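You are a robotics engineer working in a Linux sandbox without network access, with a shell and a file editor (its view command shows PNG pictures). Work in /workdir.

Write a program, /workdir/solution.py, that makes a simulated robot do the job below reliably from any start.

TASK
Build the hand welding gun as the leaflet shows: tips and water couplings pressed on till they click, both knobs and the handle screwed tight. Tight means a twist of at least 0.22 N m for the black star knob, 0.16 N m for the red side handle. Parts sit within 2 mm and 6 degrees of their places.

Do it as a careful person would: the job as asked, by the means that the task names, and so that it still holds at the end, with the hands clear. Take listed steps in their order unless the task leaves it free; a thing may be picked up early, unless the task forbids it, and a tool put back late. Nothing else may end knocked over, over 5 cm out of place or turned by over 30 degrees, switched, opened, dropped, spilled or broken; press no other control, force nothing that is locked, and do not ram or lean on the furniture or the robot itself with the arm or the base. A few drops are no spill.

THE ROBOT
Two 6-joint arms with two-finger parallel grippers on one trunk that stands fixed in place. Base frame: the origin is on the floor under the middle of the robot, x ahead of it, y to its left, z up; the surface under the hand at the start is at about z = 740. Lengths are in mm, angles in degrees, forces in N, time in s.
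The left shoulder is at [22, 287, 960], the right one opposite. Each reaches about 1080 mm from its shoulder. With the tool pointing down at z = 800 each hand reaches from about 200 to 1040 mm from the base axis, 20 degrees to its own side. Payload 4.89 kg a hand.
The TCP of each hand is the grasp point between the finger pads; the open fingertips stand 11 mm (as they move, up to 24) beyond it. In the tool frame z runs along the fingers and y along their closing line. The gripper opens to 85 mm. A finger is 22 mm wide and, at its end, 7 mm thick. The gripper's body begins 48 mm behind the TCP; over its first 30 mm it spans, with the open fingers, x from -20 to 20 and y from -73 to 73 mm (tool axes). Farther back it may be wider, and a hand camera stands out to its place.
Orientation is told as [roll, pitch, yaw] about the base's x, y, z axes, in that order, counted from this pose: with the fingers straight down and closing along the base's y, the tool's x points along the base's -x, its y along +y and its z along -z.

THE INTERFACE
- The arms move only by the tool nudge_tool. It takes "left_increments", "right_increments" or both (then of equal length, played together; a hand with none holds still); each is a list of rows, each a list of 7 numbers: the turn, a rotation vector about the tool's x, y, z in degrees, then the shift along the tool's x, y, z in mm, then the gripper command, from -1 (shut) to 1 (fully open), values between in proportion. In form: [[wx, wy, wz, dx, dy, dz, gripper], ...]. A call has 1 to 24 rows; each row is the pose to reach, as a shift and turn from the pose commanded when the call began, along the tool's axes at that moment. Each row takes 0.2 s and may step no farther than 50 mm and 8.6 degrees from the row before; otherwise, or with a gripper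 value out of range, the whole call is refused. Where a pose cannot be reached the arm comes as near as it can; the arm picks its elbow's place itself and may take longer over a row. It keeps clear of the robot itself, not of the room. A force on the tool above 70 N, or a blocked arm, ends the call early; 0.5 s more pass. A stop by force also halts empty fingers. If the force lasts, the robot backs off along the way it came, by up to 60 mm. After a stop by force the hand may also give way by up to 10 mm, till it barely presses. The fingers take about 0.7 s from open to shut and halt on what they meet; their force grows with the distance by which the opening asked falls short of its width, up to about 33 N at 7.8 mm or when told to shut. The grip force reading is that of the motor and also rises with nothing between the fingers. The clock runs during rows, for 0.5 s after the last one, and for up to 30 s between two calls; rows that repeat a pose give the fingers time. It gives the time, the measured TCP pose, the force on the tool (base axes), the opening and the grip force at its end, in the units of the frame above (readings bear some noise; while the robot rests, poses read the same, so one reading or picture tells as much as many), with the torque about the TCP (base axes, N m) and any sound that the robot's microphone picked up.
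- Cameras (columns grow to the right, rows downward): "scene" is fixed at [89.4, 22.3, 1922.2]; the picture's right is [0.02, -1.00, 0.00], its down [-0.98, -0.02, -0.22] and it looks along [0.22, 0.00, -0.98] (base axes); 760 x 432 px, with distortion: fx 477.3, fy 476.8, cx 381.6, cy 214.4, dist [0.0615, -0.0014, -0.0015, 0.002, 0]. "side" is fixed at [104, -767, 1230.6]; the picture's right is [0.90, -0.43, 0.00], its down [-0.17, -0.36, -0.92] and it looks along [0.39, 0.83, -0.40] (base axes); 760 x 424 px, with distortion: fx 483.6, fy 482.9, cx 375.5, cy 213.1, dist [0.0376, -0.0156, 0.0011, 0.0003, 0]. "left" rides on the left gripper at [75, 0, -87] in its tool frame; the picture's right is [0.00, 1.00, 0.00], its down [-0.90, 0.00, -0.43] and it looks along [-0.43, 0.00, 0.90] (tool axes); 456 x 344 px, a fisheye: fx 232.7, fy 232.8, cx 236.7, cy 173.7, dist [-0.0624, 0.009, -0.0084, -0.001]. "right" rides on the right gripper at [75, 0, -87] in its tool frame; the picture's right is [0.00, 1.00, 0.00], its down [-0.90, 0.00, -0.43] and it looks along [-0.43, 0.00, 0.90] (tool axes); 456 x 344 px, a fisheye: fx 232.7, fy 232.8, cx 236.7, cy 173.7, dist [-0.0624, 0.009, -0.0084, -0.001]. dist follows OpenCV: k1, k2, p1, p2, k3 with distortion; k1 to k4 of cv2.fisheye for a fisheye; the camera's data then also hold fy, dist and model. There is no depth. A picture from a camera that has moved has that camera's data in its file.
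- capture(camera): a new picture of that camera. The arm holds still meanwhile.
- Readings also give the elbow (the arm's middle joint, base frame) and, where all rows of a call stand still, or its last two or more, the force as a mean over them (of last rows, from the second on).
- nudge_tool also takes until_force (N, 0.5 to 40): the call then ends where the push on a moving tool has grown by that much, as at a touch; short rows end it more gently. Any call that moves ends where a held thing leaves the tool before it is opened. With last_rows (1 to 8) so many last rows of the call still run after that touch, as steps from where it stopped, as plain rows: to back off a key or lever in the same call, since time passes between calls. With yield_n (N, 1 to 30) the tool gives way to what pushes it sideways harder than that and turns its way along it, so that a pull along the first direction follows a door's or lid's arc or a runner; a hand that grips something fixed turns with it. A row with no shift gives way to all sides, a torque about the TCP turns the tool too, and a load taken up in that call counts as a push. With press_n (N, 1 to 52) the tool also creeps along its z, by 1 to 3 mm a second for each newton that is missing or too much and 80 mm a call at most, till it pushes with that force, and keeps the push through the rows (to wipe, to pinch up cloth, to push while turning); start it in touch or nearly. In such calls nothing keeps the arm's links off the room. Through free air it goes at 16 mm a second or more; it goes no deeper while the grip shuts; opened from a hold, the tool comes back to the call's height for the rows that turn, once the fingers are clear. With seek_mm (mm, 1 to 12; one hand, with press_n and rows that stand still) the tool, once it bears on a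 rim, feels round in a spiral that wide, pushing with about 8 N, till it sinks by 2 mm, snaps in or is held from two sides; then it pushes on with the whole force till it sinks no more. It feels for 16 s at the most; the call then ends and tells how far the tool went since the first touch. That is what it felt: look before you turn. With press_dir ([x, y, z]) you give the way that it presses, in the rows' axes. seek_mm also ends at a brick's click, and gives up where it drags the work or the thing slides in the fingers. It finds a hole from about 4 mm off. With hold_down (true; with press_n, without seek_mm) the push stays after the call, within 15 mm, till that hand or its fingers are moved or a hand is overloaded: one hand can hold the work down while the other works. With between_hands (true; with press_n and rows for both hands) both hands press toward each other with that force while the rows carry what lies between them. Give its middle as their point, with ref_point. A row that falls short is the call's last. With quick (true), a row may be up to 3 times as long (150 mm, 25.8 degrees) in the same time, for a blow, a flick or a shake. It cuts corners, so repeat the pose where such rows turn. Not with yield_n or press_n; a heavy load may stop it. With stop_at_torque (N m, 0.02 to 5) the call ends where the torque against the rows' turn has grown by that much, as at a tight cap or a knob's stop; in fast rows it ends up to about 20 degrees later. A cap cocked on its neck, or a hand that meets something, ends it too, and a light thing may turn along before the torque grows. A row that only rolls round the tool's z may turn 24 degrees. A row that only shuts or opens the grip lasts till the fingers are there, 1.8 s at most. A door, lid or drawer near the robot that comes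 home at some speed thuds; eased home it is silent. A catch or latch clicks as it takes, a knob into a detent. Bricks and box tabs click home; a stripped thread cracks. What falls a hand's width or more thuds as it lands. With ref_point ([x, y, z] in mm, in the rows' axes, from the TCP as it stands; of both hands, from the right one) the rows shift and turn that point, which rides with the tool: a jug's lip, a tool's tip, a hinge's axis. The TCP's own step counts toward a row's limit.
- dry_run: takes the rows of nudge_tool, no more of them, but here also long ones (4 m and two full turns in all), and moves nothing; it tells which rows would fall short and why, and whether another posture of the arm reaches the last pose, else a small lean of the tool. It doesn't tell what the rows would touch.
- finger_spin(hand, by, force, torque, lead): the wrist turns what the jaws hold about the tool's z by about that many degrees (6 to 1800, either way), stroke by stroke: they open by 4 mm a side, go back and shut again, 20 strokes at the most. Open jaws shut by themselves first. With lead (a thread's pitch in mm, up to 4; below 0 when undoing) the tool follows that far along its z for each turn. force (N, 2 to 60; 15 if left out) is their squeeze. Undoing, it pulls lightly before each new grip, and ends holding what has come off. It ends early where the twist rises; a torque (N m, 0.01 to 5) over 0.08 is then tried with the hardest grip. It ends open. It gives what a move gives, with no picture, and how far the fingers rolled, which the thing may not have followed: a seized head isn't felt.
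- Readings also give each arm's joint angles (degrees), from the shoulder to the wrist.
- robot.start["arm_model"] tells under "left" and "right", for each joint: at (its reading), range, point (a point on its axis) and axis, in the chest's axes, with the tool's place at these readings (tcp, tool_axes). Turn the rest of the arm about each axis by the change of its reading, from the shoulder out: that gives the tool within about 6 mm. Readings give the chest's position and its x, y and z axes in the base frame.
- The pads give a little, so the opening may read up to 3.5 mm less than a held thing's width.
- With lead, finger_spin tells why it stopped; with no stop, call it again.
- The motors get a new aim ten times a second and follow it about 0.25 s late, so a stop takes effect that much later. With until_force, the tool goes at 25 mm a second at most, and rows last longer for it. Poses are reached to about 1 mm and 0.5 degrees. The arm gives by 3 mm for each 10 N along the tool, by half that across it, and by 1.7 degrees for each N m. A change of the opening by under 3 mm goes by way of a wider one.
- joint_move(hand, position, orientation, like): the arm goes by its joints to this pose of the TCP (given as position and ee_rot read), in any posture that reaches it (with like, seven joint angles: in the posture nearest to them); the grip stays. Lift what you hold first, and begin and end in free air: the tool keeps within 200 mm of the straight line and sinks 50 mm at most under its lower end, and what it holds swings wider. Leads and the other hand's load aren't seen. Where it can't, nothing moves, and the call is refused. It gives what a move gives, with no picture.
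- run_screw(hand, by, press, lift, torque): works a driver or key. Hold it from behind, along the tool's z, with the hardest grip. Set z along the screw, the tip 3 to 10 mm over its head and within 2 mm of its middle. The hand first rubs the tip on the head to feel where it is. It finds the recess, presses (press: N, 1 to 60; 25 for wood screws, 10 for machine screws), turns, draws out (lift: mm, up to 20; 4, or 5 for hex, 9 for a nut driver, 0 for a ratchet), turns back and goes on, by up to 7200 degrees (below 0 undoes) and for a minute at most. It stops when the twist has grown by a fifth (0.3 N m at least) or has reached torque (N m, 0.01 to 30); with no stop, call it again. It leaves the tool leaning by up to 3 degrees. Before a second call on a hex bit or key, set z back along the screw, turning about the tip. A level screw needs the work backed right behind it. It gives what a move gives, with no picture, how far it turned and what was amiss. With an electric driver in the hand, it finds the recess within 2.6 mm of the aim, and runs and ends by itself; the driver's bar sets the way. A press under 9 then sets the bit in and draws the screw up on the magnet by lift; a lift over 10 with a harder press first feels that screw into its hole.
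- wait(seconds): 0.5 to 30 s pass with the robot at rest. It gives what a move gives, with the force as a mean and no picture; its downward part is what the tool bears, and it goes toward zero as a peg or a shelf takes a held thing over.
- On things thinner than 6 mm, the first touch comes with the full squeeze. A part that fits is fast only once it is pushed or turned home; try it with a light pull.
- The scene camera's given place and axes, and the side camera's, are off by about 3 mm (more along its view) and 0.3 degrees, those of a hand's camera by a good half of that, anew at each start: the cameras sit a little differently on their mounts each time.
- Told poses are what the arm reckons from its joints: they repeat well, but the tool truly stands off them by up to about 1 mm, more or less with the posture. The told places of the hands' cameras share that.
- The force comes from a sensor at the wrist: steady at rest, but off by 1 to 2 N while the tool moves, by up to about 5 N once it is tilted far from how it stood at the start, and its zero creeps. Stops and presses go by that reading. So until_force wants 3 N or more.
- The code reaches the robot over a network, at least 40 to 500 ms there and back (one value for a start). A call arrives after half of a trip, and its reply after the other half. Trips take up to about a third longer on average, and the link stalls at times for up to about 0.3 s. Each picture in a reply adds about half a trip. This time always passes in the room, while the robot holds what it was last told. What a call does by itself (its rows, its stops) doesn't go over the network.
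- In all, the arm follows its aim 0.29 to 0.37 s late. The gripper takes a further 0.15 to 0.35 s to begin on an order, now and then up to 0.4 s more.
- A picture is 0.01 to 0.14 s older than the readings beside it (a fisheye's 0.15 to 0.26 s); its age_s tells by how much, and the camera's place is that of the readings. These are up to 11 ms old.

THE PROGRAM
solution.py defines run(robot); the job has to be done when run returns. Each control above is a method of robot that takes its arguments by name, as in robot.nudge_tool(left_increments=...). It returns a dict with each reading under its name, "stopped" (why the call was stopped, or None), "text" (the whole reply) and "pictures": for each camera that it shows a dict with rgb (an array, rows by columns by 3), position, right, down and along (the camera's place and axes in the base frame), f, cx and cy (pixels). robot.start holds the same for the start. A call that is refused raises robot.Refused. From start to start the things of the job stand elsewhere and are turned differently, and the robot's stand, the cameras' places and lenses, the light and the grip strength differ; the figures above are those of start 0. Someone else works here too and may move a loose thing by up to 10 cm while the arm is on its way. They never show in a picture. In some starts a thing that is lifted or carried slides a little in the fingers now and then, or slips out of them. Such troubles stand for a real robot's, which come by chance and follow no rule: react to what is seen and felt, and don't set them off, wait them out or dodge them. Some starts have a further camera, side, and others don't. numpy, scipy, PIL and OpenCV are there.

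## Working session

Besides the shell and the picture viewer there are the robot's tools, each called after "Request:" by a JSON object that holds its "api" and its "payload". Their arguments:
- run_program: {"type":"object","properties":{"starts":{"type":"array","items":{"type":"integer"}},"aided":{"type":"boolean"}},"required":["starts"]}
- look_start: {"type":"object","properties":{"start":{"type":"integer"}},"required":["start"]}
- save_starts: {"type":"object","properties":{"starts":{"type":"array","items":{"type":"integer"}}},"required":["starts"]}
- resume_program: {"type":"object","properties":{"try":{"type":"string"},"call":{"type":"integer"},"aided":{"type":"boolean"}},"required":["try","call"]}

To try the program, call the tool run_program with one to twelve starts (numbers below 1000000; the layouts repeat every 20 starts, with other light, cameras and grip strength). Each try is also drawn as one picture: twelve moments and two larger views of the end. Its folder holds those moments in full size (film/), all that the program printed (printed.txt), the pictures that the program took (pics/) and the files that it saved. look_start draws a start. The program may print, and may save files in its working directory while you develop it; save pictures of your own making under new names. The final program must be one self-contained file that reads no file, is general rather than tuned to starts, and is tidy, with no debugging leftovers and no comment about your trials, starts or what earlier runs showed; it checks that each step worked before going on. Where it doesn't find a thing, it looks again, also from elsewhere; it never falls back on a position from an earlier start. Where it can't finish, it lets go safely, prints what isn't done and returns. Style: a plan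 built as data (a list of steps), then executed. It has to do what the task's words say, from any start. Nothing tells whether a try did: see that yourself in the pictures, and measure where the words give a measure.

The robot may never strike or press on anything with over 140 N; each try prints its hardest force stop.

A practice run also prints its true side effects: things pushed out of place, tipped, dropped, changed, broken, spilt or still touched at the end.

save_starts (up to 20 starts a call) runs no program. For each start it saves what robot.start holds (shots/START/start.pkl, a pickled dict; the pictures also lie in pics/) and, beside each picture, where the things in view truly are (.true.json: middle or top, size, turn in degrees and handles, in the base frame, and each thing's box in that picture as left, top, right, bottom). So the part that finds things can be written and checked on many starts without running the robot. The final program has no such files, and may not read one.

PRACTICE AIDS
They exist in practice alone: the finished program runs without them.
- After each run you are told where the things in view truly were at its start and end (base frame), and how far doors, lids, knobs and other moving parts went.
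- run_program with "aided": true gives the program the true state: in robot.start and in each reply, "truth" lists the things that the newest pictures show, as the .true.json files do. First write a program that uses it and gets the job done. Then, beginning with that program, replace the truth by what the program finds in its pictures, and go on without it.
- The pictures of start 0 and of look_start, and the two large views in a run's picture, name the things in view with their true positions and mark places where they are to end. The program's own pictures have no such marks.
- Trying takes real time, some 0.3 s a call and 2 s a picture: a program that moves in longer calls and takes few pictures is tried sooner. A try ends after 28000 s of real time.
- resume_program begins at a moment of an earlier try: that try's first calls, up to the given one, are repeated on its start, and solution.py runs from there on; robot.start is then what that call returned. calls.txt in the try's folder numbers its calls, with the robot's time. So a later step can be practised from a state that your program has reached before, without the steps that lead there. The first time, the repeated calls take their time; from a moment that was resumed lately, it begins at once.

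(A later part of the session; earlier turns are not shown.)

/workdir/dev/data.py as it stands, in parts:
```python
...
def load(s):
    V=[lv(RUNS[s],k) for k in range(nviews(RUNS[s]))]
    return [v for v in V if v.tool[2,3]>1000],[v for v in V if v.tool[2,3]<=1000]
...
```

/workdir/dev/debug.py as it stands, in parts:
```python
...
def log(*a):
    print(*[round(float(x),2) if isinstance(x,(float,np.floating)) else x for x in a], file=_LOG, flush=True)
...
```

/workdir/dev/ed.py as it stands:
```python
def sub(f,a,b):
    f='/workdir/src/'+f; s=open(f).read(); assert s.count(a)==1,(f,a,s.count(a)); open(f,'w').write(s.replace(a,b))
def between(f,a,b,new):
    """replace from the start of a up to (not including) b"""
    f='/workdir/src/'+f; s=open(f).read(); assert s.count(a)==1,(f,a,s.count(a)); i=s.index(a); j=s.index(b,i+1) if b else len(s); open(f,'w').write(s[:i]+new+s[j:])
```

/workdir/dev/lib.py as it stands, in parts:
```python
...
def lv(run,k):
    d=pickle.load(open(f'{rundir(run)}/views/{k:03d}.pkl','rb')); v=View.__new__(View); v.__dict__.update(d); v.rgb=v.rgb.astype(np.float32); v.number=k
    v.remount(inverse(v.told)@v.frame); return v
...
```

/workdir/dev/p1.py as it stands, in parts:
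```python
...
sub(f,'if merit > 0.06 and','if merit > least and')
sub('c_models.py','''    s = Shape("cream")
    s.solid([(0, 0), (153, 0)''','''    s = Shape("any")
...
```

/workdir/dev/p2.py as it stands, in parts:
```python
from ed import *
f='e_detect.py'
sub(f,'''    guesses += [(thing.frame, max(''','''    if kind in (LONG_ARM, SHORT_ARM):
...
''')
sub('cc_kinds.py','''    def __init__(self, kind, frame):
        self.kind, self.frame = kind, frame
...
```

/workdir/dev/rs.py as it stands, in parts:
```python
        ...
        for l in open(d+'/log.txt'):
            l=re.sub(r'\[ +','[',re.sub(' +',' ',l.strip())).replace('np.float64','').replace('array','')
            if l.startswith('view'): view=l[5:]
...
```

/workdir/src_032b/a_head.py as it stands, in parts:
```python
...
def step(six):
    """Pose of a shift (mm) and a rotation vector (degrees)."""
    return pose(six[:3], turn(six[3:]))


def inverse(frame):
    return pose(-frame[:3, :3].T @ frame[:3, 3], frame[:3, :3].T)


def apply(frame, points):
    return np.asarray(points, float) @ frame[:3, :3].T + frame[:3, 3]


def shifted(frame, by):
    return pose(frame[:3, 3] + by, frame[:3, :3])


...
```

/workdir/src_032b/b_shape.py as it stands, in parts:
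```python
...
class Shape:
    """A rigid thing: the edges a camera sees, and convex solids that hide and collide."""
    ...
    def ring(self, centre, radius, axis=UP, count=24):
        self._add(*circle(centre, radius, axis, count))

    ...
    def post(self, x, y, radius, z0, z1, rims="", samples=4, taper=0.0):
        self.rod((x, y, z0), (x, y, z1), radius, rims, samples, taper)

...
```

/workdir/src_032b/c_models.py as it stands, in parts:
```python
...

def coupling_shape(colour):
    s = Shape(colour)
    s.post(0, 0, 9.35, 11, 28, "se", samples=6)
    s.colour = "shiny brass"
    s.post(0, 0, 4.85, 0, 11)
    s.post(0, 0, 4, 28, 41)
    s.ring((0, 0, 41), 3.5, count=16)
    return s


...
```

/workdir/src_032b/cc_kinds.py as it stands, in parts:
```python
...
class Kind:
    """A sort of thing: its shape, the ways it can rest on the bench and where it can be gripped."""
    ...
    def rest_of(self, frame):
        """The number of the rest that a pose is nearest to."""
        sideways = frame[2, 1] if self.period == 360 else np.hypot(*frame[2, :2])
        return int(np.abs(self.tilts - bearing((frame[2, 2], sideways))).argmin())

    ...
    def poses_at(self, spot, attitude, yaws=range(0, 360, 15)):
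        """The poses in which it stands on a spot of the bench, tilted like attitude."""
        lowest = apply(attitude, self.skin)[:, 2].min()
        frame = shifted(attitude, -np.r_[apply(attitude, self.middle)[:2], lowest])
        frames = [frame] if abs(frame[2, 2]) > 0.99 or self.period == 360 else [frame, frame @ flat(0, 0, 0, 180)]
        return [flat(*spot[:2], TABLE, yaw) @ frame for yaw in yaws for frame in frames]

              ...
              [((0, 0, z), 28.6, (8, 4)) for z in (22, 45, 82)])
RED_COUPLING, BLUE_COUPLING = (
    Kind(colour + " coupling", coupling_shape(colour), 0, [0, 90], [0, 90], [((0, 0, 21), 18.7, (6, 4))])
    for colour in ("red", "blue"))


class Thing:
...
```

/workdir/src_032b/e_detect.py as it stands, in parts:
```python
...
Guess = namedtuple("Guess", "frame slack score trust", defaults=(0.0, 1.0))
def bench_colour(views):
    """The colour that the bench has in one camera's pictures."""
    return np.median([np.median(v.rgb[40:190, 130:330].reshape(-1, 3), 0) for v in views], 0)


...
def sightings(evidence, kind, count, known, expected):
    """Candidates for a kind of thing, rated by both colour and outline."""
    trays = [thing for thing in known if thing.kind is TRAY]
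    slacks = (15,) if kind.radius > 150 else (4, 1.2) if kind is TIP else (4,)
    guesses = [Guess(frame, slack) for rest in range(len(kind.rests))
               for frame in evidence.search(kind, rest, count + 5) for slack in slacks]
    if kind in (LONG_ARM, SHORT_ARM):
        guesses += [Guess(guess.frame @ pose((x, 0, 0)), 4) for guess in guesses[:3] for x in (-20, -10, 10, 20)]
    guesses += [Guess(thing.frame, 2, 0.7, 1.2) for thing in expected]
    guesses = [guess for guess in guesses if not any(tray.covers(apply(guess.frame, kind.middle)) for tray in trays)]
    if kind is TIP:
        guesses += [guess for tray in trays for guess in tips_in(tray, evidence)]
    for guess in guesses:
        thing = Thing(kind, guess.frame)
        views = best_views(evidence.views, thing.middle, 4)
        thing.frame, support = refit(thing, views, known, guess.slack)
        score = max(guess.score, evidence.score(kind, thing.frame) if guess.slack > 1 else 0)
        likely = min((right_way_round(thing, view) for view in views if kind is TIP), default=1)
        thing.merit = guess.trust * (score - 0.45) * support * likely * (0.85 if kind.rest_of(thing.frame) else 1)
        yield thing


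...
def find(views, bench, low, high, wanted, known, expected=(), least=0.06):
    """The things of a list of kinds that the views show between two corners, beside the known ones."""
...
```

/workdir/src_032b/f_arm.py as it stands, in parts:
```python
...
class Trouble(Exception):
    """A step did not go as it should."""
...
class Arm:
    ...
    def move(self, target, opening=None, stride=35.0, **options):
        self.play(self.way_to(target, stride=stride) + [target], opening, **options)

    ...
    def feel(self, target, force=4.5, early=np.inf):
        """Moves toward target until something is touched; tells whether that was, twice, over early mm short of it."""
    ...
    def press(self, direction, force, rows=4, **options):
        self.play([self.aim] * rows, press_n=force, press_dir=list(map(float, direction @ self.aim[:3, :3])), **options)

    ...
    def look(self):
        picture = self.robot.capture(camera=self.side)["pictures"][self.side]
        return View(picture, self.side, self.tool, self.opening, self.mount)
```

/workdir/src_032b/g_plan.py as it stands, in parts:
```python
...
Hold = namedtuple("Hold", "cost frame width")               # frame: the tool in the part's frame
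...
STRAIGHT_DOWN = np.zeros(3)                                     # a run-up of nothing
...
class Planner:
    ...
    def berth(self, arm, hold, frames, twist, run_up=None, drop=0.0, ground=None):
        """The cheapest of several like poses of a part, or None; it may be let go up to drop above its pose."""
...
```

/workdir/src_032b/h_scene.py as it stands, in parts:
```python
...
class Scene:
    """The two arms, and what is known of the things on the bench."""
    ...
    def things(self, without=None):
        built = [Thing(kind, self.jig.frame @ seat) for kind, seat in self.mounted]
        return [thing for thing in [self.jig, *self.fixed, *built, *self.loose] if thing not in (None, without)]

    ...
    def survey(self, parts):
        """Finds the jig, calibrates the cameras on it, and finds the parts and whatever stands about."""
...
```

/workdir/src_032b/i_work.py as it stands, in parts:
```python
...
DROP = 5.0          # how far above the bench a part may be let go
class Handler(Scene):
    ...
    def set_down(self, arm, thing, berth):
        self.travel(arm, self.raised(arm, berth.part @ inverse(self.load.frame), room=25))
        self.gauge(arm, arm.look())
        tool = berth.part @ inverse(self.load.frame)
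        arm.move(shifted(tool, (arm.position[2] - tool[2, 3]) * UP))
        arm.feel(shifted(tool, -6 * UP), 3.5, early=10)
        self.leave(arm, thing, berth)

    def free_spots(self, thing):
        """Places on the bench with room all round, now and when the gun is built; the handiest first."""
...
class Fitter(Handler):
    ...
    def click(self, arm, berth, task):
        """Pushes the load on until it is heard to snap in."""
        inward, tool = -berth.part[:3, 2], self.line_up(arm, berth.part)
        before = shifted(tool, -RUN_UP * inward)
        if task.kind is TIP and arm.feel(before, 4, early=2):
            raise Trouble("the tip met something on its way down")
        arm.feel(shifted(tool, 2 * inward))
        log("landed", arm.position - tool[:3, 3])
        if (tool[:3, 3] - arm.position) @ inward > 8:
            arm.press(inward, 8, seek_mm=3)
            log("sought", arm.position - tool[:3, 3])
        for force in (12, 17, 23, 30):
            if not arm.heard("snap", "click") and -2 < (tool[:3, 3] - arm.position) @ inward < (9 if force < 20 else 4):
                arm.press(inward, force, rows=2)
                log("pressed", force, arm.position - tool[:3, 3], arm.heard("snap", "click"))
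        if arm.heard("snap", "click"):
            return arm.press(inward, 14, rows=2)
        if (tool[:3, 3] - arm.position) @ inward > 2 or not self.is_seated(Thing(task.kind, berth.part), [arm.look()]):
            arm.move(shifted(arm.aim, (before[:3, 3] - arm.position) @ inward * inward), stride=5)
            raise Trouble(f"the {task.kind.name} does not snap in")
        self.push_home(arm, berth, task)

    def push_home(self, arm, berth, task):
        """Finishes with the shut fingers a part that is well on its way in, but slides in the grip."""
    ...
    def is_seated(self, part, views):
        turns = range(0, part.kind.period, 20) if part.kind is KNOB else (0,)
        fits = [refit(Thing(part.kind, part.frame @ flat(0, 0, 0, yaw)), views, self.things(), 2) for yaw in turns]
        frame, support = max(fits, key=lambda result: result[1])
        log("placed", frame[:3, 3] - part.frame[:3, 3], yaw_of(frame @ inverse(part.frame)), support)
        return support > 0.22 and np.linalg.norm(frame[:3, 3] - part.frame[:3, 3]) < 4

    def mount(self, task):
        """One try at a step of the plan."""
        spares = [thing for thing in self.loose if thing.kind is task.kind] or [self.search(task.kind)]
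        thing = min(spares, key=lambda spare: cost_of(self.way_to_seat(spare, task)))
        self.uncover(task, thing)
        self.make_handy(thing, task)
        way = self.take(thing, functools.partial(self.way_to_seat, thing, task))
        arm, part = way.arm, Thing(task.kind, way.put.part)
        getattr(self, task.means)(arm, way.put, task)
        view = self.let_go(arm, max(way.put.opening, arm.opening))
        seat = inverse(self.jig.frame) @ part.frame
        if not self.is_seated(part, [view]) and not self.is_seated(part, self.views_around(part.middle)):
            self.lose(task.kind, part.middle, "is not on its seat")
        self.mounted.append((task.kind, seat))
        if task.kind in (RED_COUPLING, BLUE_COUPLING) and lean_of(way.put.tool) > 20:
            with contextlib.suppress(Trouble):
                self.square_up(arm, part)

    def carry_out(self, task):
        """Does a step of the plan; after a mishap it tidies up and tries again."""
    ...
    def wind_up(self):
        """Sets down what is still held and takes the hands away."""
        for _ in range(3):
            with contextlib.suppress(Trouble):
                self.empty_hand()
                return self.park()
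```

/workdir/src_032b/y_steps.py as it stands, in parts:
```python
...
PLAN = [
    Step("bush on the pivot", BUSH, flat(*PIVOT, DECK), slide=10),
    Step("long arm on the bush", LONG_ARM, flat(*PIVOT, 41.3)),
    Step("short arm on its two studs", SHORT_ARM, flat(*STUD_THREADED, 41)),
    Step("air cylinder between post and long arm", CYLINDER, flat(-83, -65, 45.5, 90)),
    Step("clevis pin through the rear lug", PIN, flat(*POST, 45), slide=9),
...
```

```bash
cd /workdir/dev; cat > p40.py <<'E'
from ed import *
sub('c_models.py','''def coupling_shape(colour):
    s = Shape(colour)''','''def coupling_shape(colour):
    """Axis z, from the thick plug to the longer and thinner hose barb."""
    s = Shape(colour)''')
sub('c_models.py','''    s.post(0, 0, 4.85, 0, 11)
    s.post(0, 0, 4, 28, 41)
''','''    s.ring((0, 0, 0), 3.6, count=16)
    s.post(0, 0, 5, 0, 11, samples=6)
    s.post(0, 0, 4.7, 28, 41, samples=6, taper=0.9)
''')
sub('cc_kinds.py','''RED_COUPLING, BLUE_COUPLING = (
    Kind(colour + " coupling", coupling_shape(colour), 0, [0, 90], [0, 90], [((0, 0, 21), 18.7, (6, 4))])
    for colour in ("red", "blue"))
''','''RED_COUPLING, BLUE_COUPLING = COUPLINGS = [
    Kind(colour + " coupling", coupling_shape(colour), 0, [0, 90], [0, 90], [((0, 0, 21), 18.7, (6, 4))])
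    for colour in ("red", "blue")]
END_FOR_END = step((0, 0, 39, 0, 180, 0))       # turns a coupling round, with its sleeve in the same place
''')
sub('e_detect.py','''    guesses += [Guess(thing.frame, 2, 0.7, 1.2) for thing in expected]
''','''    guesses += [Guess(thing.frame, 2, 0.7, 1.2) for thing in expected]
    if kind in COUPLINGS:
        guesses += [guess._replace(frame=guess.frame @ END_FOR_END) for guess in guesses if kind.rest_of(guess.frame)]
''')
sub('i_work.py','''        if task.kind in (RED_COUPLING, BLUE_COUPLING) and''','''        if task.kind in COUPLINGS and''')
sub('i_work.py','''        if (tool[:3, 3] - arm.position) @ inward > 2 or not self.is_seated(Thing(task.kind, berth.part), [arm.look()]):
            arm.move(shifted(arm.aim, (before[:3, 3] - arm.position) @ inward * inward), stride=5)
            raise Trouble(f"the {task.kind.name} does not snap in")
        self.push_home(arm, berth, task)
''','''        deep = (tool[:3, 3] - arm.position) @ inward < 3
        if deep and self.is_seated(Thing(task.kind, berth.part), [arm.look()]) and self.sticks(arm, inward):
            return self.push_home(arm, berth, task)
        if deep and task.kind in COUPLINGS:
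            self.load.frame = self.load.frame @ END_FOR_END     # only its barb goes in and out so freely
        arm.move(shifted(arm.aim, (before[:3, 3] - arm.position) @ inward * inward), stride=5)
        raise Trouble(f"the {task.kind.name} does not snap in")

    @staticmethod
    def sticks(arm, inward):
        """Whether the load, just pressed on, holds against a light pull."""
        arm.press(inward, 1)
        return arm.feel(shifted(arm.aim, -10 * inward), early=5)
''')
E
python3 p40.py; sed -n '/def empty_hand/,/^# ---/p' ../src/i_work.py; sed -n '/    def options/,/    def berth/p' ../src/g_plan.py; cat debug.py
```

```text
    def empty_hand(self):
        """Gets the hand clear, and sets down what it still holds."""
        arm = self.active
        if arm is None:
            return
        if self.load and self.has_slipped(arm):
            self.lost, self.load = (self.load.kind, arm.position), None
            arm.grip(self.width + 6)
        if self.way_out is not None:
            arm.feel(self.way_out, 8)
            self.way_out = None
        arm.move(self.raised(arm, arm.aim, room=25, margin=2), stride=12)
        if self.load:
            thing = Thing(self.load.kind, arm.tool @ self.load.frame)
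            planner, hold = self.planner(self.things()), Hold(0, inverse(self.load.frame), round(self.width, 1))
            berths = (planner.berth(arm, hold, thing.kind.poses_at(spot, thing.frame), 0, STRAIGHT_DOWN, 3 * DROP)
                      for spot in self.free_spots(thing))
            berth = next(filter(None, berths), None)
            if berth is None:
                raise Trouble(f"there is no place to put the {thing.kind.name} down")
            self.set_down(arm, thing, berth)


# ------------------------------------------------------------------ mounting parts
    def options(self, arm, hold, frames, twist):
        """The poses of a part at which an arm could hold it so, the handiest first."""
        options = []
        for part in frames:
            tool = part @ hold.frame
            posture = lean_of(tool) < STEEPEST and arm.solve(tool)
            if posture and not any(other is arm and is_like(posture, bad) for other, bad in self.barred):
                failures = sum(is_near(tool, other, 10, 25) for other in self.tried)
                cost = lean_cost(tool) + abs(posture.twist - twist) / 400 + posture.strain + 2 * failures
                options.append((cost, part, tool, posture))
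        return sorted(options, key=lambda option: option[0])

    def berth(self, arm, hold, frames, twist, run_up=None, drop=0.0, ground=None):


# ---- development only
import pickle as _pk, os as _os
_LOG = open('log.txt', 'w')
np.set_printoptions(precision=2, suppress=True, linewidth=200)
def log(*a):
    print(*[round(float(x),2) if isinstance(x,(float,np.floating)) else x for x in a], file=_LOG, flush=True)
_N = [0]
_take0 = Arm._take
def _take1(self, reply):
    r = _take0(self, reply)
    _N[0] += 1
    self.force, self.torque = np.array(reply[self.side+'_ft_force'],float), np.array(reply[self.side+'_wrist_torque'],float)
    extra = [l for l in self.text.split('\n') if not l.startswith(('time_s', 'left_', 'right_', 'chest', 'left joints', 'right joints'))]
    log(f"  #{getattr(self.robot,'_n',0)} t={reply.get('time_s')} {self.side[0]} p={self.position} r={reply[self.side+'_ee_rot']} F={self.force} T={self.torque} w={self.opening} g={reply[self.side+'_gripper_force']}", *extra)
    return r
Arm._take = _take1
_look0 = Arm.look
_V = [0]
def _look1(self):
    v = _look0(self)
    _os.makedirs('views', exist_ok=True)
    d = dict(v.__dict__); d['rgb'] = v.rgb.astype(np.uint8); d.pop('clear'); d['side'] = self.side
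    d = {k: x for k, x in d.items() if not k.startswith('_')}
    _pk.dump(d, open(f'views/{_V[0]:03d}.pkl', 'wb'))
    log(f'  view {_V[0]}'); v.number = _V[0]
    _V[0] += 1
    return v
Arm.look = _look1
def six(about, guess, frame):
    change = inverse(about) @ frame @ inverse(guess) @ about
    return np.r_[change[:3, 3], turn_of(change)]
```

```bash
cd /workdir/dev; cat > p41.py <<'E'
from ed import *
between('i_work.py','''        deep = (tool[:3, 3]''','''        arm.move(shifted(arm.aim, (before[:3, 3] - arm.position)''','''        if (tool[:3, 3] - arm.position) @ inward < 2.5 and self.is_seated(Thing(task.kind, berth.part), [arm.look()]):
            if self.sticks(arm, inward):
                return self.push_home(arm, berth, task)
            if task.kind in COUPLINGS:      # only the barb goes in and out so freely
                self.load.frame = self.load.frame @ END_FOR_END
''')
between('i_work.py','''            thing = Thing(self.load.kind, arm.tool @ self.load.frame)
            planner, hold''','''            self.set_down(arm, thing, berth)


# ---''','''            kind, thing = self.load.kind, Thing(self.load.kind, arm.tool @ self.load.frame)
            planner, hold = self.planner(self.things()), Hold(0, inverse(self.load.frame), round(self.width, 1))
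            upended = kind in COUPLINGS and thing.frame[2, 2] < -0.9
            berths = (planner.berth(arm, hold, kind.poses_at(spot, attitude), 0, STRAIGHT_DOWN, 3 * DROP)
                      for attitude in (map(kind.tilted, (90, 135)) if upended else [thing.frame])
                      for spot in self.free_spots(thing))
            berth = next(filter(None, berths), None)
            if berth is None:
                raise Trouble(f"there is no place to put the {kind.name} down")
''')
E
python3 p41.py; cat > e14.py <<'E'
FLAG={'flip':False,'deaf':False}
_check0=Scene.check_on
def _check1(self,thing,view):
    ok=_check0(self,thing,view)
    if ok and FLAG['flip'] and thing.kind in COUPLINGS and thing.kind.rest_of(thing.frame):
        thing.frame=thing.frame@END_FOR_END; log('EXPERIMENT flipped')
    return ok
Scene.check_on=_check1
_click0=Fitter.click
def _click1(self,*a):
    FLAG['flip']=False
    return _click0(self,*a)
Fitter.click=_click1
_heard0=Arm.heard
Arm.heard=lambda self,*s: _heard0(self,*s) and not FLAG['deaf']
def run(robot):
    fitter, undone = Fitter(robot, PLAN), list(PLAN[-2:])
    try:
        fitter.survey([task.kind for task in PLAN])
        k=int(abs(robot.start['left_position'][0]*10))
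        while undone:
            log("==", undone[0].name)
            lying=any(t.kind is undone[0].kind and t.kind.rest_of(t.frame) for t in fitter.loose)
            FLAG['flip']=lying; FLAG['deaf']=not lying and k%2==0
            print(undone[0].name,FLAG)
            fitter.carry_out(undone[0])
            undone.pop(0)
        print("couplings done")
    except Trouble as trouble:
        print(f"Stopped: {trouble}. Not done: " + "; ".join(task.name for task in undone))
    finally:
        fitter.wind_up()
E
./mk.sh dev/e14.py; cat > c6.py <<'E'
from lib import *
out=pickle.load(open('coup.pkl','rb')); bad=0
for run,k,col,what,fr in out:
    if what!='close': continue
    v=lv(run,k); kind=RED_COUPLING if col=='red' else BLUE_COUPLING
    bench={v.side:bench_colour([lv(run,j) for j in range(18) if lv(run,j).side==v.side])}
    m=apply(fr,kind.middle)[:2]; r=[]
    for e in (fr,fr@END_FOR_END):
        s=find([v],bench,m-100,m+100,[kind],[],[Thing(kind,e)])[0]; r.append((round(float(s.frame[:3,2]@fr[:3,2]),2),round(float(s.merit),2)))
    print(run,k,r)
E
python3 c6.py
```

```text
024:106 131 [(1.0, 0.24), (1.0, 0.24)]
024:106 135 [(1.0, 0.29), (1.0, 0.29)]
024:106 139 [(1.0, 0.29), (1.0, 0.29)]
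024:107 155 [(1.0, 0.25), (1.0, 0.25)]
024:107 161 [(1.0, 0.28), (1.0, 0.28)]
025:115 176 [(1.0, 0.32), (1.0, 0.32)]
025:115 180 [(1.0, 0.29), (1.0, 0.29)]
025:115 181 [(1.0, 0.3), (1.0, 0.3)]
025:115 192 [(1.0, 0.2), (1.0, 0.2)]
025:115 196 [(1.0, 0.21), (1.0, 0.21)]
025:115 200 [(1.0, 0.3), (1.0, 0.3)]
025:120 159 [(1.0, 0.29), (1.0, 0.29)]
025:121 160 [(1.0, 0.24), (1.0, 0.24)]
025:121 164 [(1.0, 0.3), (1.0, 0.3)]
029:127 130 [(1.0, 0.23), (1.0, 0.23)]
032:155 222 [(1.0, 0.29), (1.0, 0.29)]
032:155 226 [(1.0, 0.28), (1.0, 0.28)]
```

Request:
{"api": "run_program", "payload": {"starts": [155,115,107,127,135,148]}}

```text
start 155: the program ran to its end; ended at 668 s after 288 calls; force stops 0; side effects: none; picture: runs/033_start155/film.png
truly, at the start (base frame, mm): flanged bush middle [655.0, -263.0, 750.0], turned -16.0 degrees; short copper arm middle [667.0, 617.0, 748.0], turned -114.0 degrees; long copper arm middle [567.0, 595.0, 760.0], turned -93.0 degrees; air cylinder middle [785.0, 661.0, 759.0], turned 153.0 degrees; clevis pin middle [605.0, -292.0, 758.0], turned -26.0 degrees; clevis pin middle [589.0, 204.0, 758.0], turned 77.0 degrees; copper shunt middle [918.0, 516.0, 747.0], turned 119.0 degrees; steel collar middle [609.0, -6.0, 746.0], turned -31.0 degrees; steel collar middle [546.0, 280.0, 746.0], turned 125.0 degrees; nylon spacer middle [810.0, 82.0, 753.0], turned -107.0 degrees; nylon spacer middle [857.0, -87.0, 753.0], turned 16.0 degrees; nylon spacer middle [628.0, -214.0, 753.0], turned -18.0 degrees; yellow side plate middle [754.0, -207.0, 758.0], turned -9.0 degrees; copper gun tip middle [535.0, 181.0, 756.0], turned -90.0 degrees; copper gun tip middle [535.0, 137.0, 756.0], turned -90.0 degrees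; black star knob middle [783.0, -60.0, 751.0], turned -178.0 degrees
truly, at the end (base frame, mm): flanged bush middle [655.0, -263.0, 750.0], turned -16.0 degrees; short copper arm middle [667.0, 617.0, 748.0], turned -114.0 degrees; long copper arm middle [567.0, 595.0, 760.0], turned -93.0 degrees; air cylinder middle [785.0, 661.0, 759.0], turned 153.0 degrees; clevis pin middle [605.0, -292.0, 758.0], turned -26.0 degrees; clevis pin middle [589.0, 204.0, 758.0], turned 77.0 degrees; copper shunt middle [918.0, 516.0, 747.0], turned 119.0 degrees; steel collar middle [609.0, -6.0, 746.0], turned -31.0 degrees; steel collar middle [546.0, 280.0, 746.0], turned 125.0 degrees; nylon spacer middle [810.0, 82.0, 753.0], turned -107.0 degrees; nylon spacer middle [857.0, -87.0, 753.0], turned 16.0 degrees; nylon spacer middle [628.0, -214.0, 753.0], turned -18.0 degrees; yellow side plate middle [754.0, -207.0, 758.0], turned -9.0 degrees; copper gun tip middle [535.0, 181.0, 756.0], turned -90.0 degrees; copper gun tip middle [535.0, 137.0, 756.0], turned -90.0 degrees; black star knob middle [783.0, -60.0, 751.0], turned -178.0 degrees
red coupling {'flip': True, 'deaf': False}
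blue coupling {'flip': False, 'deaf': True}
The blue coupling is pushed on, but was not heard to click.
couplings done

start 115: the program ran to its end; ended at 551 s after 245 calls; force stops 0; side effects: none; picture: runs/033_start115/film.png
truly, at the start (base frame, mm): flanged bush middle [655.0, -263.0, 750.0], turned -16.0 degrees; short copper arm middle [667.0, 617.0, 748.0], turned -114.0 degrees; long copper arm middle [567.0, 595.0, 760.0], turned -93.0 degrees; air cylinder middle [785.0, 661.0, 759.0], turned 153.0 degrees; clevis pin middle [605.0, -292.0, 758.0], turned -26.0 degrees; clevis pin middle [589.0, 204.0, 758.0], turned 77.0 degrees; copper shunt middle [918.0, 516.0, 747.0], turned 119.0 degrees; steel collar middle [609.0, -6.0, 746.0], turned -31.0 degrees; steel collar middle [546.0, 280.0, 746.0], turned 125.0 degrees; nylon spacer middle [810.0, 82.0, 753.0], turned -107.0 degrees; nylon spacer middle [857.0, -87.0, 753.0], turned 16.0 degrees; nylon spacer middle [628.0, -214.0, 753.0], turned -18.0 degrees; yellow side plate middle [754.0, -207.0, 758.0], turned -9.0 degrees; copper gun tip middle [535.0, 181.0, 756.0], turned -90.0 degrees; copper gun tip middle [535.0, 137.0, 756.0], turned -90.0 degrees; black star knob middle [783.0, -60.0, 751.0], turned -178.0 degrees
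truly, at the end (base frame, mm): flanged bush middle [655.0, -263.0, 750.0], turned -16.0 degrees; short copper arm middle [667.0, 617.0, 748.0], turned -114.0 degrees; long copper arm middle [567.0, 595.0, 760.0], turned -93.0 degrees; air cylinder middle [785.0, 661.0, 759.0], turned 153.0 degrees; clevis pin middle [605.0, -292.0, 758.0], turned -26.0 degrees; clevis pin middle [589.0, 204.0, 758.0], turned 77.0 degrees; copper shunt middle [918.0, 516.0, 747.0], turned 119.0 degrees; steel collar middle [609.0, -6.0, 746.0], turned -31.0 degrees; steel collar middle [546.0, 280.0, 746.0], turned 125.0 degrees; nylon spacer middle [810.0, 82.0, 753.0], turned -107.0 degrees; nylon spacer middle [857.0, -87.0, 753.0], turned 16.0 degrees; nylon spacer middle [628.0, -214.0, 753.0], turned -18.0 degrees; yellow side plate middle [754.0, -207.0, 758.0], turned -9.0 degrees; copper gun tip middle [535.0, 181.0, 756.0], turned -90.0 degrees; copper gun tip middle [535.0, 137.0, 756.0], turned -90.0 degrees; black star knob middle [783.0, -60.0, 751.0], turned -178.0 degrees
red coupling {'flip': True, 'deaf': False}
blue coupling {'flip': False, 'deaf': True}
The blue coupling is pushed on, but was not heard to click.
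couplings done

start 107: the program ran to its end; ended at 415 s after 207 calls; force stops 0; side effects: none; picture: runs/033_start107/film.png
truly, at the start (base frame, mm): flanged bush middle [335.0, -81.0, 750.0], turned -65.0 degrees; short copper arm middle [418.0, 564.0, 748.0], turned -91.0 degrees; long copper arm middle [333.0, 464.0, 760.0], turned -91.0 degrees; air cylinder middle [472.0, 541.0, 759.0], turned -180.0 degrees; clevis pin middle [622.0, 128.0, 758.0], turned -15.0 degrees; clevis pin middle [686.0, 188.0, 758.0], turned 121.0 degrees; copper shunt middle [618.0, 473.0, 747.0], turned -134.0 degrees; steel collar middle [307.0, 263.0, 746.0], turned 43.0 degrees; steel collar middle [386.0, -272.0, 746.0], turned 127.0 degrees; nylon spacer middle [359.0, -27.0, 753.0], turned 58.0 degrees; nylon spacer middle [643.0, 87.0, 753.0], turned -42.0 degrees; nylon spacer middle [353.0, 78.0, 753.0], turned 37.0 degrees; yellow side plate middle [710.0, -153.0, 758.0], turned 124.0 degrees; copper gun tip middle [335.0, 181.0, 756.0], turned -90.0 degrees; copper gun tip middle [335.0, 137.0, 756.0], turned -90.0 degrees; black star knob middle [457.0, -178.0, 751.0], turned -25.0 degrees
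truly, at the end (base frame, mm): flanged bush middle [335.0, -81.0, 750.0], turned -65.0 degrees; short copper arm middle [418.0, 564.0, 748.0], turned -91.0 degrees; long copper arm middle [333.0, 464.0, 760.0], turned -91.0 degrees; air cylinder middle [472.0, 541.0, 759.0], turned -180.0 degrees; clevis pin middle [622.0, 128.0, 758.0], turned -15.0 degrees; clevis pin middle [686.0, 188.0, 758.0], turned 121.0 degrees; copper shunt middle [618.0, 473.0, 747.0], turned -134.0 degrees; steel collar middle [307.0, 263.0, 746.0], turned 43.0 degrees; steel collar middle [386.0, -272.0, 746.0], turned 127.0 degrees; nylon spacer middle [359.0, -27.0, 753.0], turned 58.0 degrees; nylon spacer middle [643.0, 87.0, 753.0], turned -42.0 degrees; nylon spacer middle [353.0, 78.0, 753.0], turned 37.0 degrees; yellow side plate middle [710.0, -153.0, 758.0], turned 124.0 degrees; copper gun tip middle [335.0, 181.0, 756.0], turned -90.0 degrees; copper gun tip middle [335.0, 137.0, 756.0], turned -90.0 degrees; black star knob middle [457.0, -178.0, 751.0], turned -25.0 degrees
red coupling {'flip': False, 'deaf': True}
The red coupling is pushed on, but was not heard to click.
blue coupling {'flip': True, 'deaf': False}
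couplings done

start 127: the program ran to its end; ended at 361 s after 167 calls; force stops 0; side effects: none; picture: runs/033_start127/film.png
truly, at the start (base frame, mm): flanged bush middle [335.0, -81.0, 750.0], turned -65.0 degrees; short copper arm middle [418.0, 564.0, 748.0], turned -91.0 degrees; long copper arm middle [333.0, 464.0, 760.0], turned -91.0 degrees; air cylinder middle [472.0, 541.0, 759.0], turned -180.0 degrees; clevis pin middle [622.0, 128.0, 758.0], turned -15.0 degrees; clevis pin middle [686.0, 188.0, 758.0], turned 121.0 degrees; copper shunt middle [618.0, 473.0, 747.0], turned -134.0 degrees; steel collar middle [307.0, 263.0, 746.0], turned 43.0 degrees; steel collar middle [386.0, -272.0, 746.0], turned 127.0 degrees; nylon spacer middle [359.0, -27.0, 753.0], turned 58.0 degrees; nylon spacer middle [643.0, 87.0, 753.0], turned -42.0 degrees; nylon spacer middle [353.0, 78.0, 753.0], turned 37.0 degrees; yellow side plate middle [710.0, -153.0, 758.0], turned 124.0 degrees; copper gun tip middle [335.0, 181.0, 756.0], turned -90.0 degrees; copper gun tip middle [335.0, 137.0, 756.0], turned -90.0 degrees; black star knob middle [457.0, -178.0, 751.0], turned -25.0 degrees
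truly, at the end (base frame, mm): flanged bush middle [335.0, -81.0, 750.0], turned -65.0 degrees; short copper arm middle [418.0, 564.0, 748.0], turned -91.0 degrees; long copper arm middle [333.0, 464.0, 760.0], turned -91.0 degrees; air cylinder middle [472.0, 541.0, 759.0], turned -180.0 degrees; clevis pin middle [622.0, 128.0, 758.0], turned -15.0 degrees; clevis pin middle [686.0, 188.0, 758.0], turned 121.0 degrees; copper shunt middle [618.0, 473.0, 747.0], turned -134.0 degrees; steel collar middle [307.0, 263.0, 746.0], turned 43.0 degrees; steel collar middle [386.0, -272.0, 746.0], turned 127.0 degrees; nylon spacer middle [359.0, -27.0, 753.0], turned 58.0 degrees; nylon spacer middle [643.0, 87.0, 753.0], turned -42.0 degrees; nylon spacer middle [353.0, 78.0, 753.0], turned 37.0 degrees; yellow side plate middle [710.0, -153.0, 758.0], turned 124.0 degrees; copper gun tip middle [335.0, 181.0, 756.0], turned -90.0 degrees; copper gun tip middle [334.0, 137.0, 756.0], turned -90.0 degrees; black star knob middle [457.0, -178.0, 751.0], turned -25.0 degrees
red coupling {'flip': False, 'deaf': False}
blue coupling {'flip': True, 'deaf': False}
couplings done

start 135: the program ran to its end; ended at 531 s after 248 calls; force stops 0; side effects: none; picture: runs/033_start135/film.png
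truly, at the start (base frame, mm): flanged bush middle [655.0, -263.0, 750.0], turned -16.0 degrees; short copper arm middle [667.0, 617.0, 748.0], turned -114.0 degrees; long copper arm middle [567.0, 595.0, 760.0], turned -93.0 degrees; air cylinder middle [785.0, 661.0, 759.0], turned 153.0 degrees; clevis pin middle [605.0, -292.0, 758.0], turned -26.0 degrees; clevis pin middle [589.0, 204.0, 758.0], turned 77.0 degrees; copper shunt middle [918.0, 516.0, 747.0], turned 119.0 degrees; steel collar middle [609.0, -6.0, 746.0], turned -31.0 degrees; steel collar middle [546.0, 280.0, 746.0], turned 125.0 degrees; nylon spacer middle [810.0, 82.0, 753.0], turned -107.0 degrees; nylon spacer middle [857.0, -87.0, 753.0], turned 16.0 degrees; nylon spacer middle [628.0, -214.0, 753.0], turned -18.0 degrees; yellow side plate middle [754.0, -207.0, 758.0], turned -9.0 degrees; copper gun tip middle [535.0, 181.0, 756.0], turned -90.0 degrees; copper gun tip middle [535.0, 137.0, 756.0], turned -90.0 degrees; black star knob middle [783.0, -60.0, 751.0], turned -178.0 degrees
truly, at the end (base frame, mm): flanged bush middle [655.0, -263.0, 750.0], turned -16.0 degrees; short copper arm middle [667.0, 617.0, 748.0], turned -114.0 degrees; long copper arm middle [567.0, 595.0, 760.0], turned -93.0 degrees; air cylinder middle [785.0, 661.0, 759.0], turned 153.0 degrees; clevis pin middle [605.0, -292.0, 758.0], turned -26.0 degrees; clevis pin middle [589.0, 204.0, 758.0], turned 77.0 degrees; copper shunt middle [918.0, 516.0, 747.0], turned 119.0 degrees; steel collar middle [609.0, -6.0, 746.0], turned -31.0 degrees; steel collar middle [546.0, 280.0, 746.0], turned 125.0 degrees; nylon spacer middle [810.0, 82.0, 753.0], turned -107.0 degrees; nylon spacer middle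 [857.0, -87.0, 753.0], turned 16.0 degrees; nylon spacer middle [628.0, -214.0, 753.0], turned -18.0 degrees; yellow side plate middle [754.0, -207.0, 758.0], turned -9.0 degrees; copper gun tip middle [535.0, 181.0, 756.0], turned -90.0 degrees; copper gun tip middle [535.0, 137.0, 756.0], turned -90.0 degrees; black star knob middle [783.0, -60.0, 751.0], turned -178.0 degrees
red coupling {'flip': True, 'deaf': False}
blue coupling {'flip': False, 'deaf': True}
The blue coupling is pushed on, but was not heard to click.
couplings done

start 148: the program ran to its end; ended at 246 s after 114 calls; force stops 0; side effects: none; picture: runs/033_start148/film.png
truly, at the start (base frame, mm): flanged bush middle [399.0, 70.0, 750.0], turned 111.0 degrees; short copper arm middle [420.0, 574.0, 748.0], turned -76.0 degrees; long copper arm middle [335.0, 513.0, 760.0], turned -92.0 degrees; air cylinder middle [548.0, 532.0, 759.0], turned -178.0 degrees; clevis pin middle [608.0, 186.0, 758.0], turned 81.0 degrees; clevis pin middle [321.0, 54.0, 758.0], turned -155.0 degrees; copper shunt middle [654.0, 626.0, 747.0], turned -173.0 degrees; steel collar middle [376.0, 347.0, 746.0], turned 177.0 degrees; steel collar middle [375.0, -206.0, 746.0], turned 2.0 degrees; nylon spacer middle [273.0, 26.0, 753.0], turned 179.0 degrees; nylon spacer middle [480.0, 77.0, 753.0], turned -75.0 degrees; nylon spacer middle [380.0, -123.0, 753.0], turned -103.0 degrees; yellow side plate middle [527.0, -124.0, 758.0], turned 97.0 degrees; copper gun tip middle [335.0, 181.0, 756.0], turned -90.0 degrees; copper gun tip middle [335.0, 137.0, 756.0], turned -90.0 degrees; black star knob middle [388.0, -65.0, 751.0], turned -98.0 degrees
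truly, at the end (base frame, mm): flanged bush middle [399.0, 70.0, 750.0], turned 111.0 degrees; short copper arm middle [420.0, 574.0, 748.0], turned -76.0 degrees; long copper arm middle [335.0, 513.0, 760.0], turned -92.0 degrees; air cylinder middle [548.0, 532.0, 759.0], turned -178.0 degrees; clevis pin middle [608.0, 186.0, 758.0], turned 81.0 degrees; clevis pin middle [321.0, 54.0, 758.0], turned -155.0 degrees; copper shunt middle [654.0, 626.0, 747.0], turned -173.0 degrees; steel collar middle [376.0, 347.0, 746.0], turned 177.0 degrees; steel collar middle [375.0, -206.0, 746.0], turned 2.0 degrees; nylon spacer middle [273.0, 26.0, 753.0], turned 179.0 degrees; nylon spacer middle [480.0, 77.0, 753.0], turned -75.0 degrees; nylon spacer middle [380.0, -123.0, 753.0], turned -103.0 degrees; yellow side plate middle [527.0, -124.0, 758.0], turned 97.0 degrees; copper gun tip middle [335.0, 181.0, 756.0], turned -90.0 degrees; copper gun tip middle [335.0, 137.0, 756.0], turned -90.0 degrees; black star knob middle [388.0, -65.0, 751.0], turned -98.0 degrees
red coupling {'flip': False, 'deaf': False}
blue coupling {'flip': False, 'deaf': False}
couplings done
```

```bash
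cd /workdir; for d in runs/033_*; do echo "##### $d"; sed -n '/^== /,$p' $d/log.txt | grep -E "^(==|landed|pressed|pushed|sought|TROUBLE|squaring|placed|refound|EXPER|detour|way )|heard" | sed -E 's/^ +#[0-9]+ .*heard/heard/; s/np.float64//g' | cut -c1-70 | tr '\n' '|' ; echo; done
```

```text
##### runs/033_start107
== red coupling|way red coupling left 0.13 0.0 0.12 0.01 0.0 34.7|landed [0.17 0.09 8.96]|heard: snap stopped in row 4 (left hand): it sank and bears again, or |sought [ 0.87 -0.61  2.26]|pressed 12 [ 0.67 -0.21  1.16] False|pressed 17 [ 0.57 -0.31  0.46] False|pressed 23 [ 0.57 -0.41 -2.64] False|placed [0.7  0.09 0.  ] 0.0 0.53|pushed 20 [ 0.6   0.5  -3.88] False|pushed 30 [ 0.8   0.5  -3.98] False|pushed 40 [ 0.7   0.3  -4.08] False|placed [ 0.25 -0.61  0.  ] 0.0 0.69|== blue coupling|detour 17.81 False|way blue coupling right 17.81 2.5 9.7 4.6 60.0 34.7|EXPERIMENT flipped|landed [ 0.53 -0.58 12.14]|sought [ 0.63 -0.88  1.04]|pressed 12 [ 0.63 -0.98  0.84] False|pressed 17 [ 0.63 -0.98  0.54] False|pressed 23 [ 0.63 -0.48 -3.16] False|placed [0.23 3.96 0.  ] 0.0 0.49|TROUBLE the blue coupling does not snap in|detour 18.67 False|way blue coupling right 18.67 3.67 6.59 8.42 45.0 34.7|TROUBLE stopped in row 7 (right hand): the held thing left the tool; t|refound blue coupling [390.02  21.38 749.35] [ 0.57 -0.82  0.  ] 0.21|detour 18.7 False|way blue coupling right 18.7 3.67 6.63 8.4 45.0 34.7|way blue coupling right 16.64 2.5 9.59 4.55 60.0 34.7|landed [-0.11  0.03  5.89]|heard: snap|pressed 12 [-0.21  0.43  1.19] True|placed [0.1  0.31 0.  ] -0.0 0.72|squaring ((1.8749173683322513), 34.7, -45.01504343712932)|
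##### runs/033_start115
== red coupling|detour 24.36 False|TROUBLE no way to take hold|detour inf True|way red coupling left 0.52 0.0 0.24 0.28 0.0 34.7|EXPERIMENT flipped|EXPERIMENT flipped|detour 18.54 False|way red coupling left 18.54 3.67 6.61 8.27 45.0 34.7|EXPERIMENT flipped|landed [-0.05  0.3   3.23]|pressed 12 [0.05 0.3  3.03] False|pressed 17 [0.15 0.3  3.03] False|pressed 23 [0.35 0.3  1.53] False|pressed 30 [ 0.55  0.2  -2.67] False|placed [0.2  1.02 0.  ] -0.0 0.36|TROUBLE the red coupling does not snap in|detour inf True|way red coupling right 15.39 1.5 6.6 6.29 45.0 34.7|way red coupling left 1.17 0.0 0.12 0.04 0.0 34.7|landed [ 0.1  -0.46  4.89]|heard: snap|pressed 12 [ 0.2  -0.56  0.29] True|placed [0.13 0.1  0.  ] -0.0 0.66|== blue coupling|way blue coupling left 0.09 0.0 0.04 0.05 0.0 34.7|landed [ 0.61 -0.26  5.29]|heard: snap|pressed 12 [ 0.61 -0.36  0.59] False|pressed 17 [ 0.41 -0.56 -0.21] False|pressed 23 [ 0.51 -0.66 -1.31] False|pressed 30 [ 0.61 -0.56 -4.71] False|placed [ 0.35 -0.44  0.  ] -0.0 0.67|pushed 20 [-0.1  -0.1  -4.08] False|pushed 30 [ 0.   -0.1  -4.18] False|pushed 40 [ 0.4   0.   -4.28] False|placed [ 0.04 -0.16  0.  ] -0.0 0.68|
##### runs/033_start127
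== red coupling|way red coupling left 0.13 0.0 0.12 0.01 0.0 34.7|landed [ 0.18 -0.51  5.66]|heard: snap|pressed 12 [ 0.28 -0.51  0.26] True|placed [0.01 0.13 0.  ] 0.0 0.66|== blue coupling|detour 17.79 False|way blue coupling right 17.79 2.5 9.69 4.6 60.0 34.7|EXPERIMENT flipped|landed [-0.1  -0.36  1.68]|pressed 12 [ 0.   -0.56  1.38] False|pressed 17 [ 0.   -0.56  1.28] False|pressed 23 [ 0.2  -0.26 -0.52] False|pressed 30 [ 0.2   0.34 -4.82] False|placed [-0.09  3.96  0.  ] 0.0 0.5|TROUBLE the blue coupling does not snap in|detour 18.8 False|way blue coupling right 18.8 3.67 6.65 8.48 45.0 34.7|landed [ 0.28  0.47 10.95]|heard: snap stopped in row 4 (right hand): it sank and bears again, or|sought [ 0.88 -0.13 -0.85]|placed [-0.12  0.17  0.  ] -0.0 0.69|squaring ((1.9433653865641147), 34.7, 164.86335737407137)|
##### runs/033_start135
== red coupling|detour 23.93 False|TROUBLE no way to take hold|detour inf True|way red coupling left 0.52 0.0 0.24 0.28 0.0 34.7|EXPERIMENT flipped|EXPERIMENT flipped|detour 18.54 False|way red coupling left 18.54 3.67 6.61 8.26 45.0 34.7|EXPERIMENT flipped|landed [0.38 0.27 2.06]|pressed 12 [0.48 0.27 1.96] False|pressed 17 [0.48 0.27 1.86] False|pressed 23 [0.58 0.27 1.76] False|pressed 30 [ 0.58  0.27 -0.74] False|placed [0.99 1.1  0.  ] -0.0 0.37|TROUBLE the red coupling does not snap in|detour inf True|way red coupling right 15.39 1.5 6.6 6.29 45.0 34.7|way red coupling left 1.17 0.0 0.12 0.04 0.0 34.7|landed [0.16 0.   9.84]|sought [-0.64  0.    3.54]|heard: snap|pressed 12 [-0.44  0.1   0.34] True|placed [-0.84  1.01  0.  ] -0.0 0.63|== blue coupling|way blue coupling left 0.09 0.0 0.04 0.05 0.0 34.7|landed [0.61 0.16 5.75]|heard: snap|pressed 12 [0.61 0.06 1.05] False|pressed 17 [ 0.91 -0.14  0.15] False|pressed 23 [ 0.91 -0.34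 -0.15] False|pressed 30 [ 0.81 -0.34 -2.85] False|placed [0.32 0.15 0.  ] -0.0 0.69|pushed 20 [-0.1   0.5  -4.05] False|pushed 30 [ 0.    0.5  -4.15] False|pushed 40 [-0.3   0.6  -4.25] False|placed [ 0.11 -0.7   0.  ] -0.0 0.71|
##### runs/033_start148
== red coupling|way red coupling left 1.37 0.38 0.99 0.01 0.0 30.7|landed [ 0.22 -0.21  5.05]|heard: snap|pressed 12 [ 0.42 -0.11  0.75] True|placed [0.22 0.22 0.  ] -0.0 0.65|== blue coupling|way blue coupling left 0.01 0.0 0.0 0.01 0.0 34.7|landed [-0.12  0.13  5.55]|heard: snap|pressed 12 [-0.02 -0.07  1.55] True|placed [-0.07  0.1   0.  ] -0.0 0.67|
##### runs/033_start155
== red coupling|detour 24.13 False|TROUBLE no way to take hold|detour inf True|way red coupling left 0.52 0.0 0.24 0.28 0.0 34.7|EXPERIMENT flipped|EXPERIMENT flipped|detour 18.56 False|way red coupling left 18.56 3.67 6.61 8.29 45.0 34.7|EXPERIMENT flipped|TROUBLE no way to take hold|detour inf True|way red coupling right 14.45 1.5 6.65 6.29 45.0 34.7|EXPERIMENT flipped|way red coupling left 1.17 0.0 0.12 0.04 0.0 34.7|landed [ 0.18 -0.58  0.09]|pressed 12 [ 0.28 -0.68 -0.81] False|pressed 17 [ 0.28 -0.68 -0.81] False|pressed 23 [ 0.38 -0.68 -0.91] False|pressed 30 [ 0.48 -0.98 -3.51] False|placed [-0.22 -0.15  0.  ] -0.0 0.33|TROUBLE the red coupling does not snap in|detour inf True|way red coupling right 15.39 1.5 6.6 6.29 45.0 34.7|way red coupling right 19.35 1.5 11.56 6.29 45.0 24.7|way red coupling left 1.17 0.0 0.12 0.04 0.0 34.7|landed [ 0.19 -0.01  6.09]|heard: snap|pressed 12 [ 0.39 -0.11  0.99] True|placed [ 0.43 -0.15  0.  ] -0.0 0.74|== blue coupling|way blue coupling left 0.09 0.0 0.04 0.05 0.0 34.7|landed [0.65 0.08 5.19]|heard: snap|pressed 12 [ 0.65 -0.32  0.39] False|pressed 17 [ 0.75 -0.42  0.29] False|pressed 23 [ 0.85 -0.32 -0.11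] False|pressed 30 [ 0.95 -0.82 -3.61] False|placed [ 0.54 -0.08  0.  ] -0.0 0.71|pushed 20 [-0.1   0.5  -4.04] False|pushed 30 [ 0.1   0.5  -4.04] False|pushed 40 [ 0.1   0.6  -4.14] False|placed [ 0.27 -1.11  0.  ] -0.0 0.69|
```

```bash
cd /workdir/dev; cp -r ../src ../src_034; python3 final.py; cd ..; wc -l solution.py; python3 -m py_compile solution.py && echo ok; grep -n "log(\|print(\|open(\|pickle\|EXPERIMENT" solution.py; awk 'length>120{print FILENAME": "FNR": "length}' solution.py; python3 -m pyflakes solution.py 2>&1 | head; sed -n 1,30p solution.py; tail -25 solution.py; sed -n '/    def click/,/    def square_up/p' solution.py; cp solution.py dev/final_034.txt
```

```text
line 1003 121
unused def lay
unused def screw
unused def click
undefined set()
2117 lines
2116 solution.py
ok
668:    for reach in np.geomspace(widest, 1.5, int(2.6 * np.log(widest)) + 1):
781:        logs = np.log(colours + 0.08 * bench) - np.log(bench)
786:        shades = np.exp(ndimage.zoom(np.log(shades), (12 / len(shades), 1), order=1))
2010:            print(f"The {task.kind.name} is pushed on, but was not heard to click.")
2112:        print("The gun is built.")
2114:        print(f"Stopped: {trouble}. Not done: " + "; ".join(task.name for task in undone))
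solution.py: 1003: 121
python3.13: No module named pyflakes
"""Builds the hand welding gun on its jig, step by step as the leaflet shows.

The hands' cameras survey the bench, are calibrated on the jig, and find every part by its colours and outline.
Each step of PLAN then takes one part, measures how it sits in the fingers, and lays, screws or clicks it on.
A step is checked by feel, sound and sight; after a mishap the part is looked for and the step is done again.

Lengths are in mm, angles in degrees, forces in N. A pose is a 4 x 4 matrix in the base frame unless said otherwise.
"""

import contextlib
import copy
import functools
import itertools
import re
from collections import namedtuple

import cv2
import numpy as np
from scipy import ndimage
from scipy.spatial.transform import Rotation

TABLE = 740.0                       # height of the bench top
UP = np.array([0.0, 0.0, 1.0])


# ------------------------------------------------------------------ poses

def turn(vector):
    """Rotation matrix of a rotation vector in degrees."""
    return Rotation.from_rotvec(np.asarray(vector, float), degrees=True).as_matrix()
    Step("spacer on the plain stud", SPACER, flat(*STUD_PLAIN, 57.3), slide=10),
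    Step("spacer on the threaded stud", SPACER, flat(*STUD_THREADED, 57.3), slide=10),
    Step("side plate on the spacers", PLATE, flat(0, -55, 83.5)),
    Step("knob on the pivot", KNOB, flat(*PIVOT, 88), "screw", 0.22),
    Step("knob on the threaded stud", KNOB, flat(*STUD_THREADED, 88), "screw", 0.22),
    Step("tip on the long arm", TIP, flat(STUB_X, -SHOULDER, 49.4, -90) @ SIDEWAYS, "click"),
    Step("tip on the short arm", TIP, flat(STUB_X, STUD_THREADED[1] + SHOULDER, 49.4, 90) @ SIDEWAYS, "click"),
    Step("side handle", HANDLE, flat(*STUD_HANDLE, 82), "screw", 0.16),
    Step("red coupling", RED_COUPLING, flat(*SOCKET_RED, 81.5), "click"),
    Step("blue coupling", BLUE_COUPLING, flat(*SOCKET_BLUE, 81.5), "click"),
]


def run(robot):
    fitter, undone = Fitter(robot, PLAN), list(PLAN)
    try:
        fitter.survey([task.kind for task in PLAN])
        while undone:
            fitter.carry_out(undone[0])
            undone.pop(0)
        print("The gun is built.")
    except Trouble as trouble:
        print(f"Stopped: {trouble}. Not done: " + "; ".join(task.name for task in undone))
    finally:
        fitter.wind_up()
    def click(self, arm, berth, task):
        """Pushes the load on until it is heard to snap in."""
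        inward, tool = -berth.part[:3, 2], self.line_up(arm, berth.part)
        before = shifted(tool, -RUN_UP * inward)
        if task.kind is TIP and arm.feel(before, 4, early=2):
            raise Trouble("the tip met something on its way down")
        arm.feel(shifted(tool, 2 * inward))
        if (tool[:3, 3] - arm.position) @ inward > 8:
            arm.press(inward, 8, seek_mm=3)
        for force in (12, 17, 23, 30):
            if not arm.heard("snap", "click") and -2 < (tool[:3, 3] - arm.position) @ inward < (9 if force < 20 else 4):
                arm.press(inward, force, rows=2)
        if arm.heard("snap", "click"):
            return arm.press(inward, 14, rows=2)
        if (tool[:3, 3] - arm.position) @ inward < 2.5 and self.is_seated(Thing(task.kind, berth.part), [arm.look()]):
            if self.sticks(arm, inward):
                return self.push_home(arm, berth, task)
            if task.kind in COUPLINGS:      # only the barb goes in and out so freely
                self.load.frame = self.load.frame @ END_FOR_END
        arm.move(shifted(arm.aim, (before[:3, 3] - arm.position) @ inward * inward), stride=5)
        raise Trouble(f"the {task.kind.name} does not snap in")

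    @staticmethod
    def sticks(arm, inward):
        """Whether the load, just pressed on, holds against a light pull."""
        arm.press(inward, 1)
        return arm.feel(shifted(arm.aim, -10 * inward), early=5)

    def push_home(self, arm, berth, task):
        """Finishes with the shut fingers a part that is well on its way in, but slides in the grip."""
        inward, self.load = -berth.part[:3, 2], None
        fingers = apply(arm.aim, hand_skin(0)[hand_skin(0)[:, 2] > reach_of_fingers(0) - 10])
        end = apply(berth.part, 2 * task.kind.middle)
        start = shifted(arm.aim, -(((fingers - end) @ inward).max() + 4) * inward)
        arm.grip(berth.opening)
        arm.move(start, stride=8)
        arm.grip(0)
        arm.feel(shifted(start, 9 * inward))
        for force in (20, 30, 40):
            if not arm.heard("snap", "click"):
                arm.press(inward, force, rows=2)
        if not arm.heard("snap", "click"):
            print(f"The {task.kind.name} is pushed on, but was not heard to click.")
        arm.move(start, stride=4)

    def square_up(self, arm, part):
```

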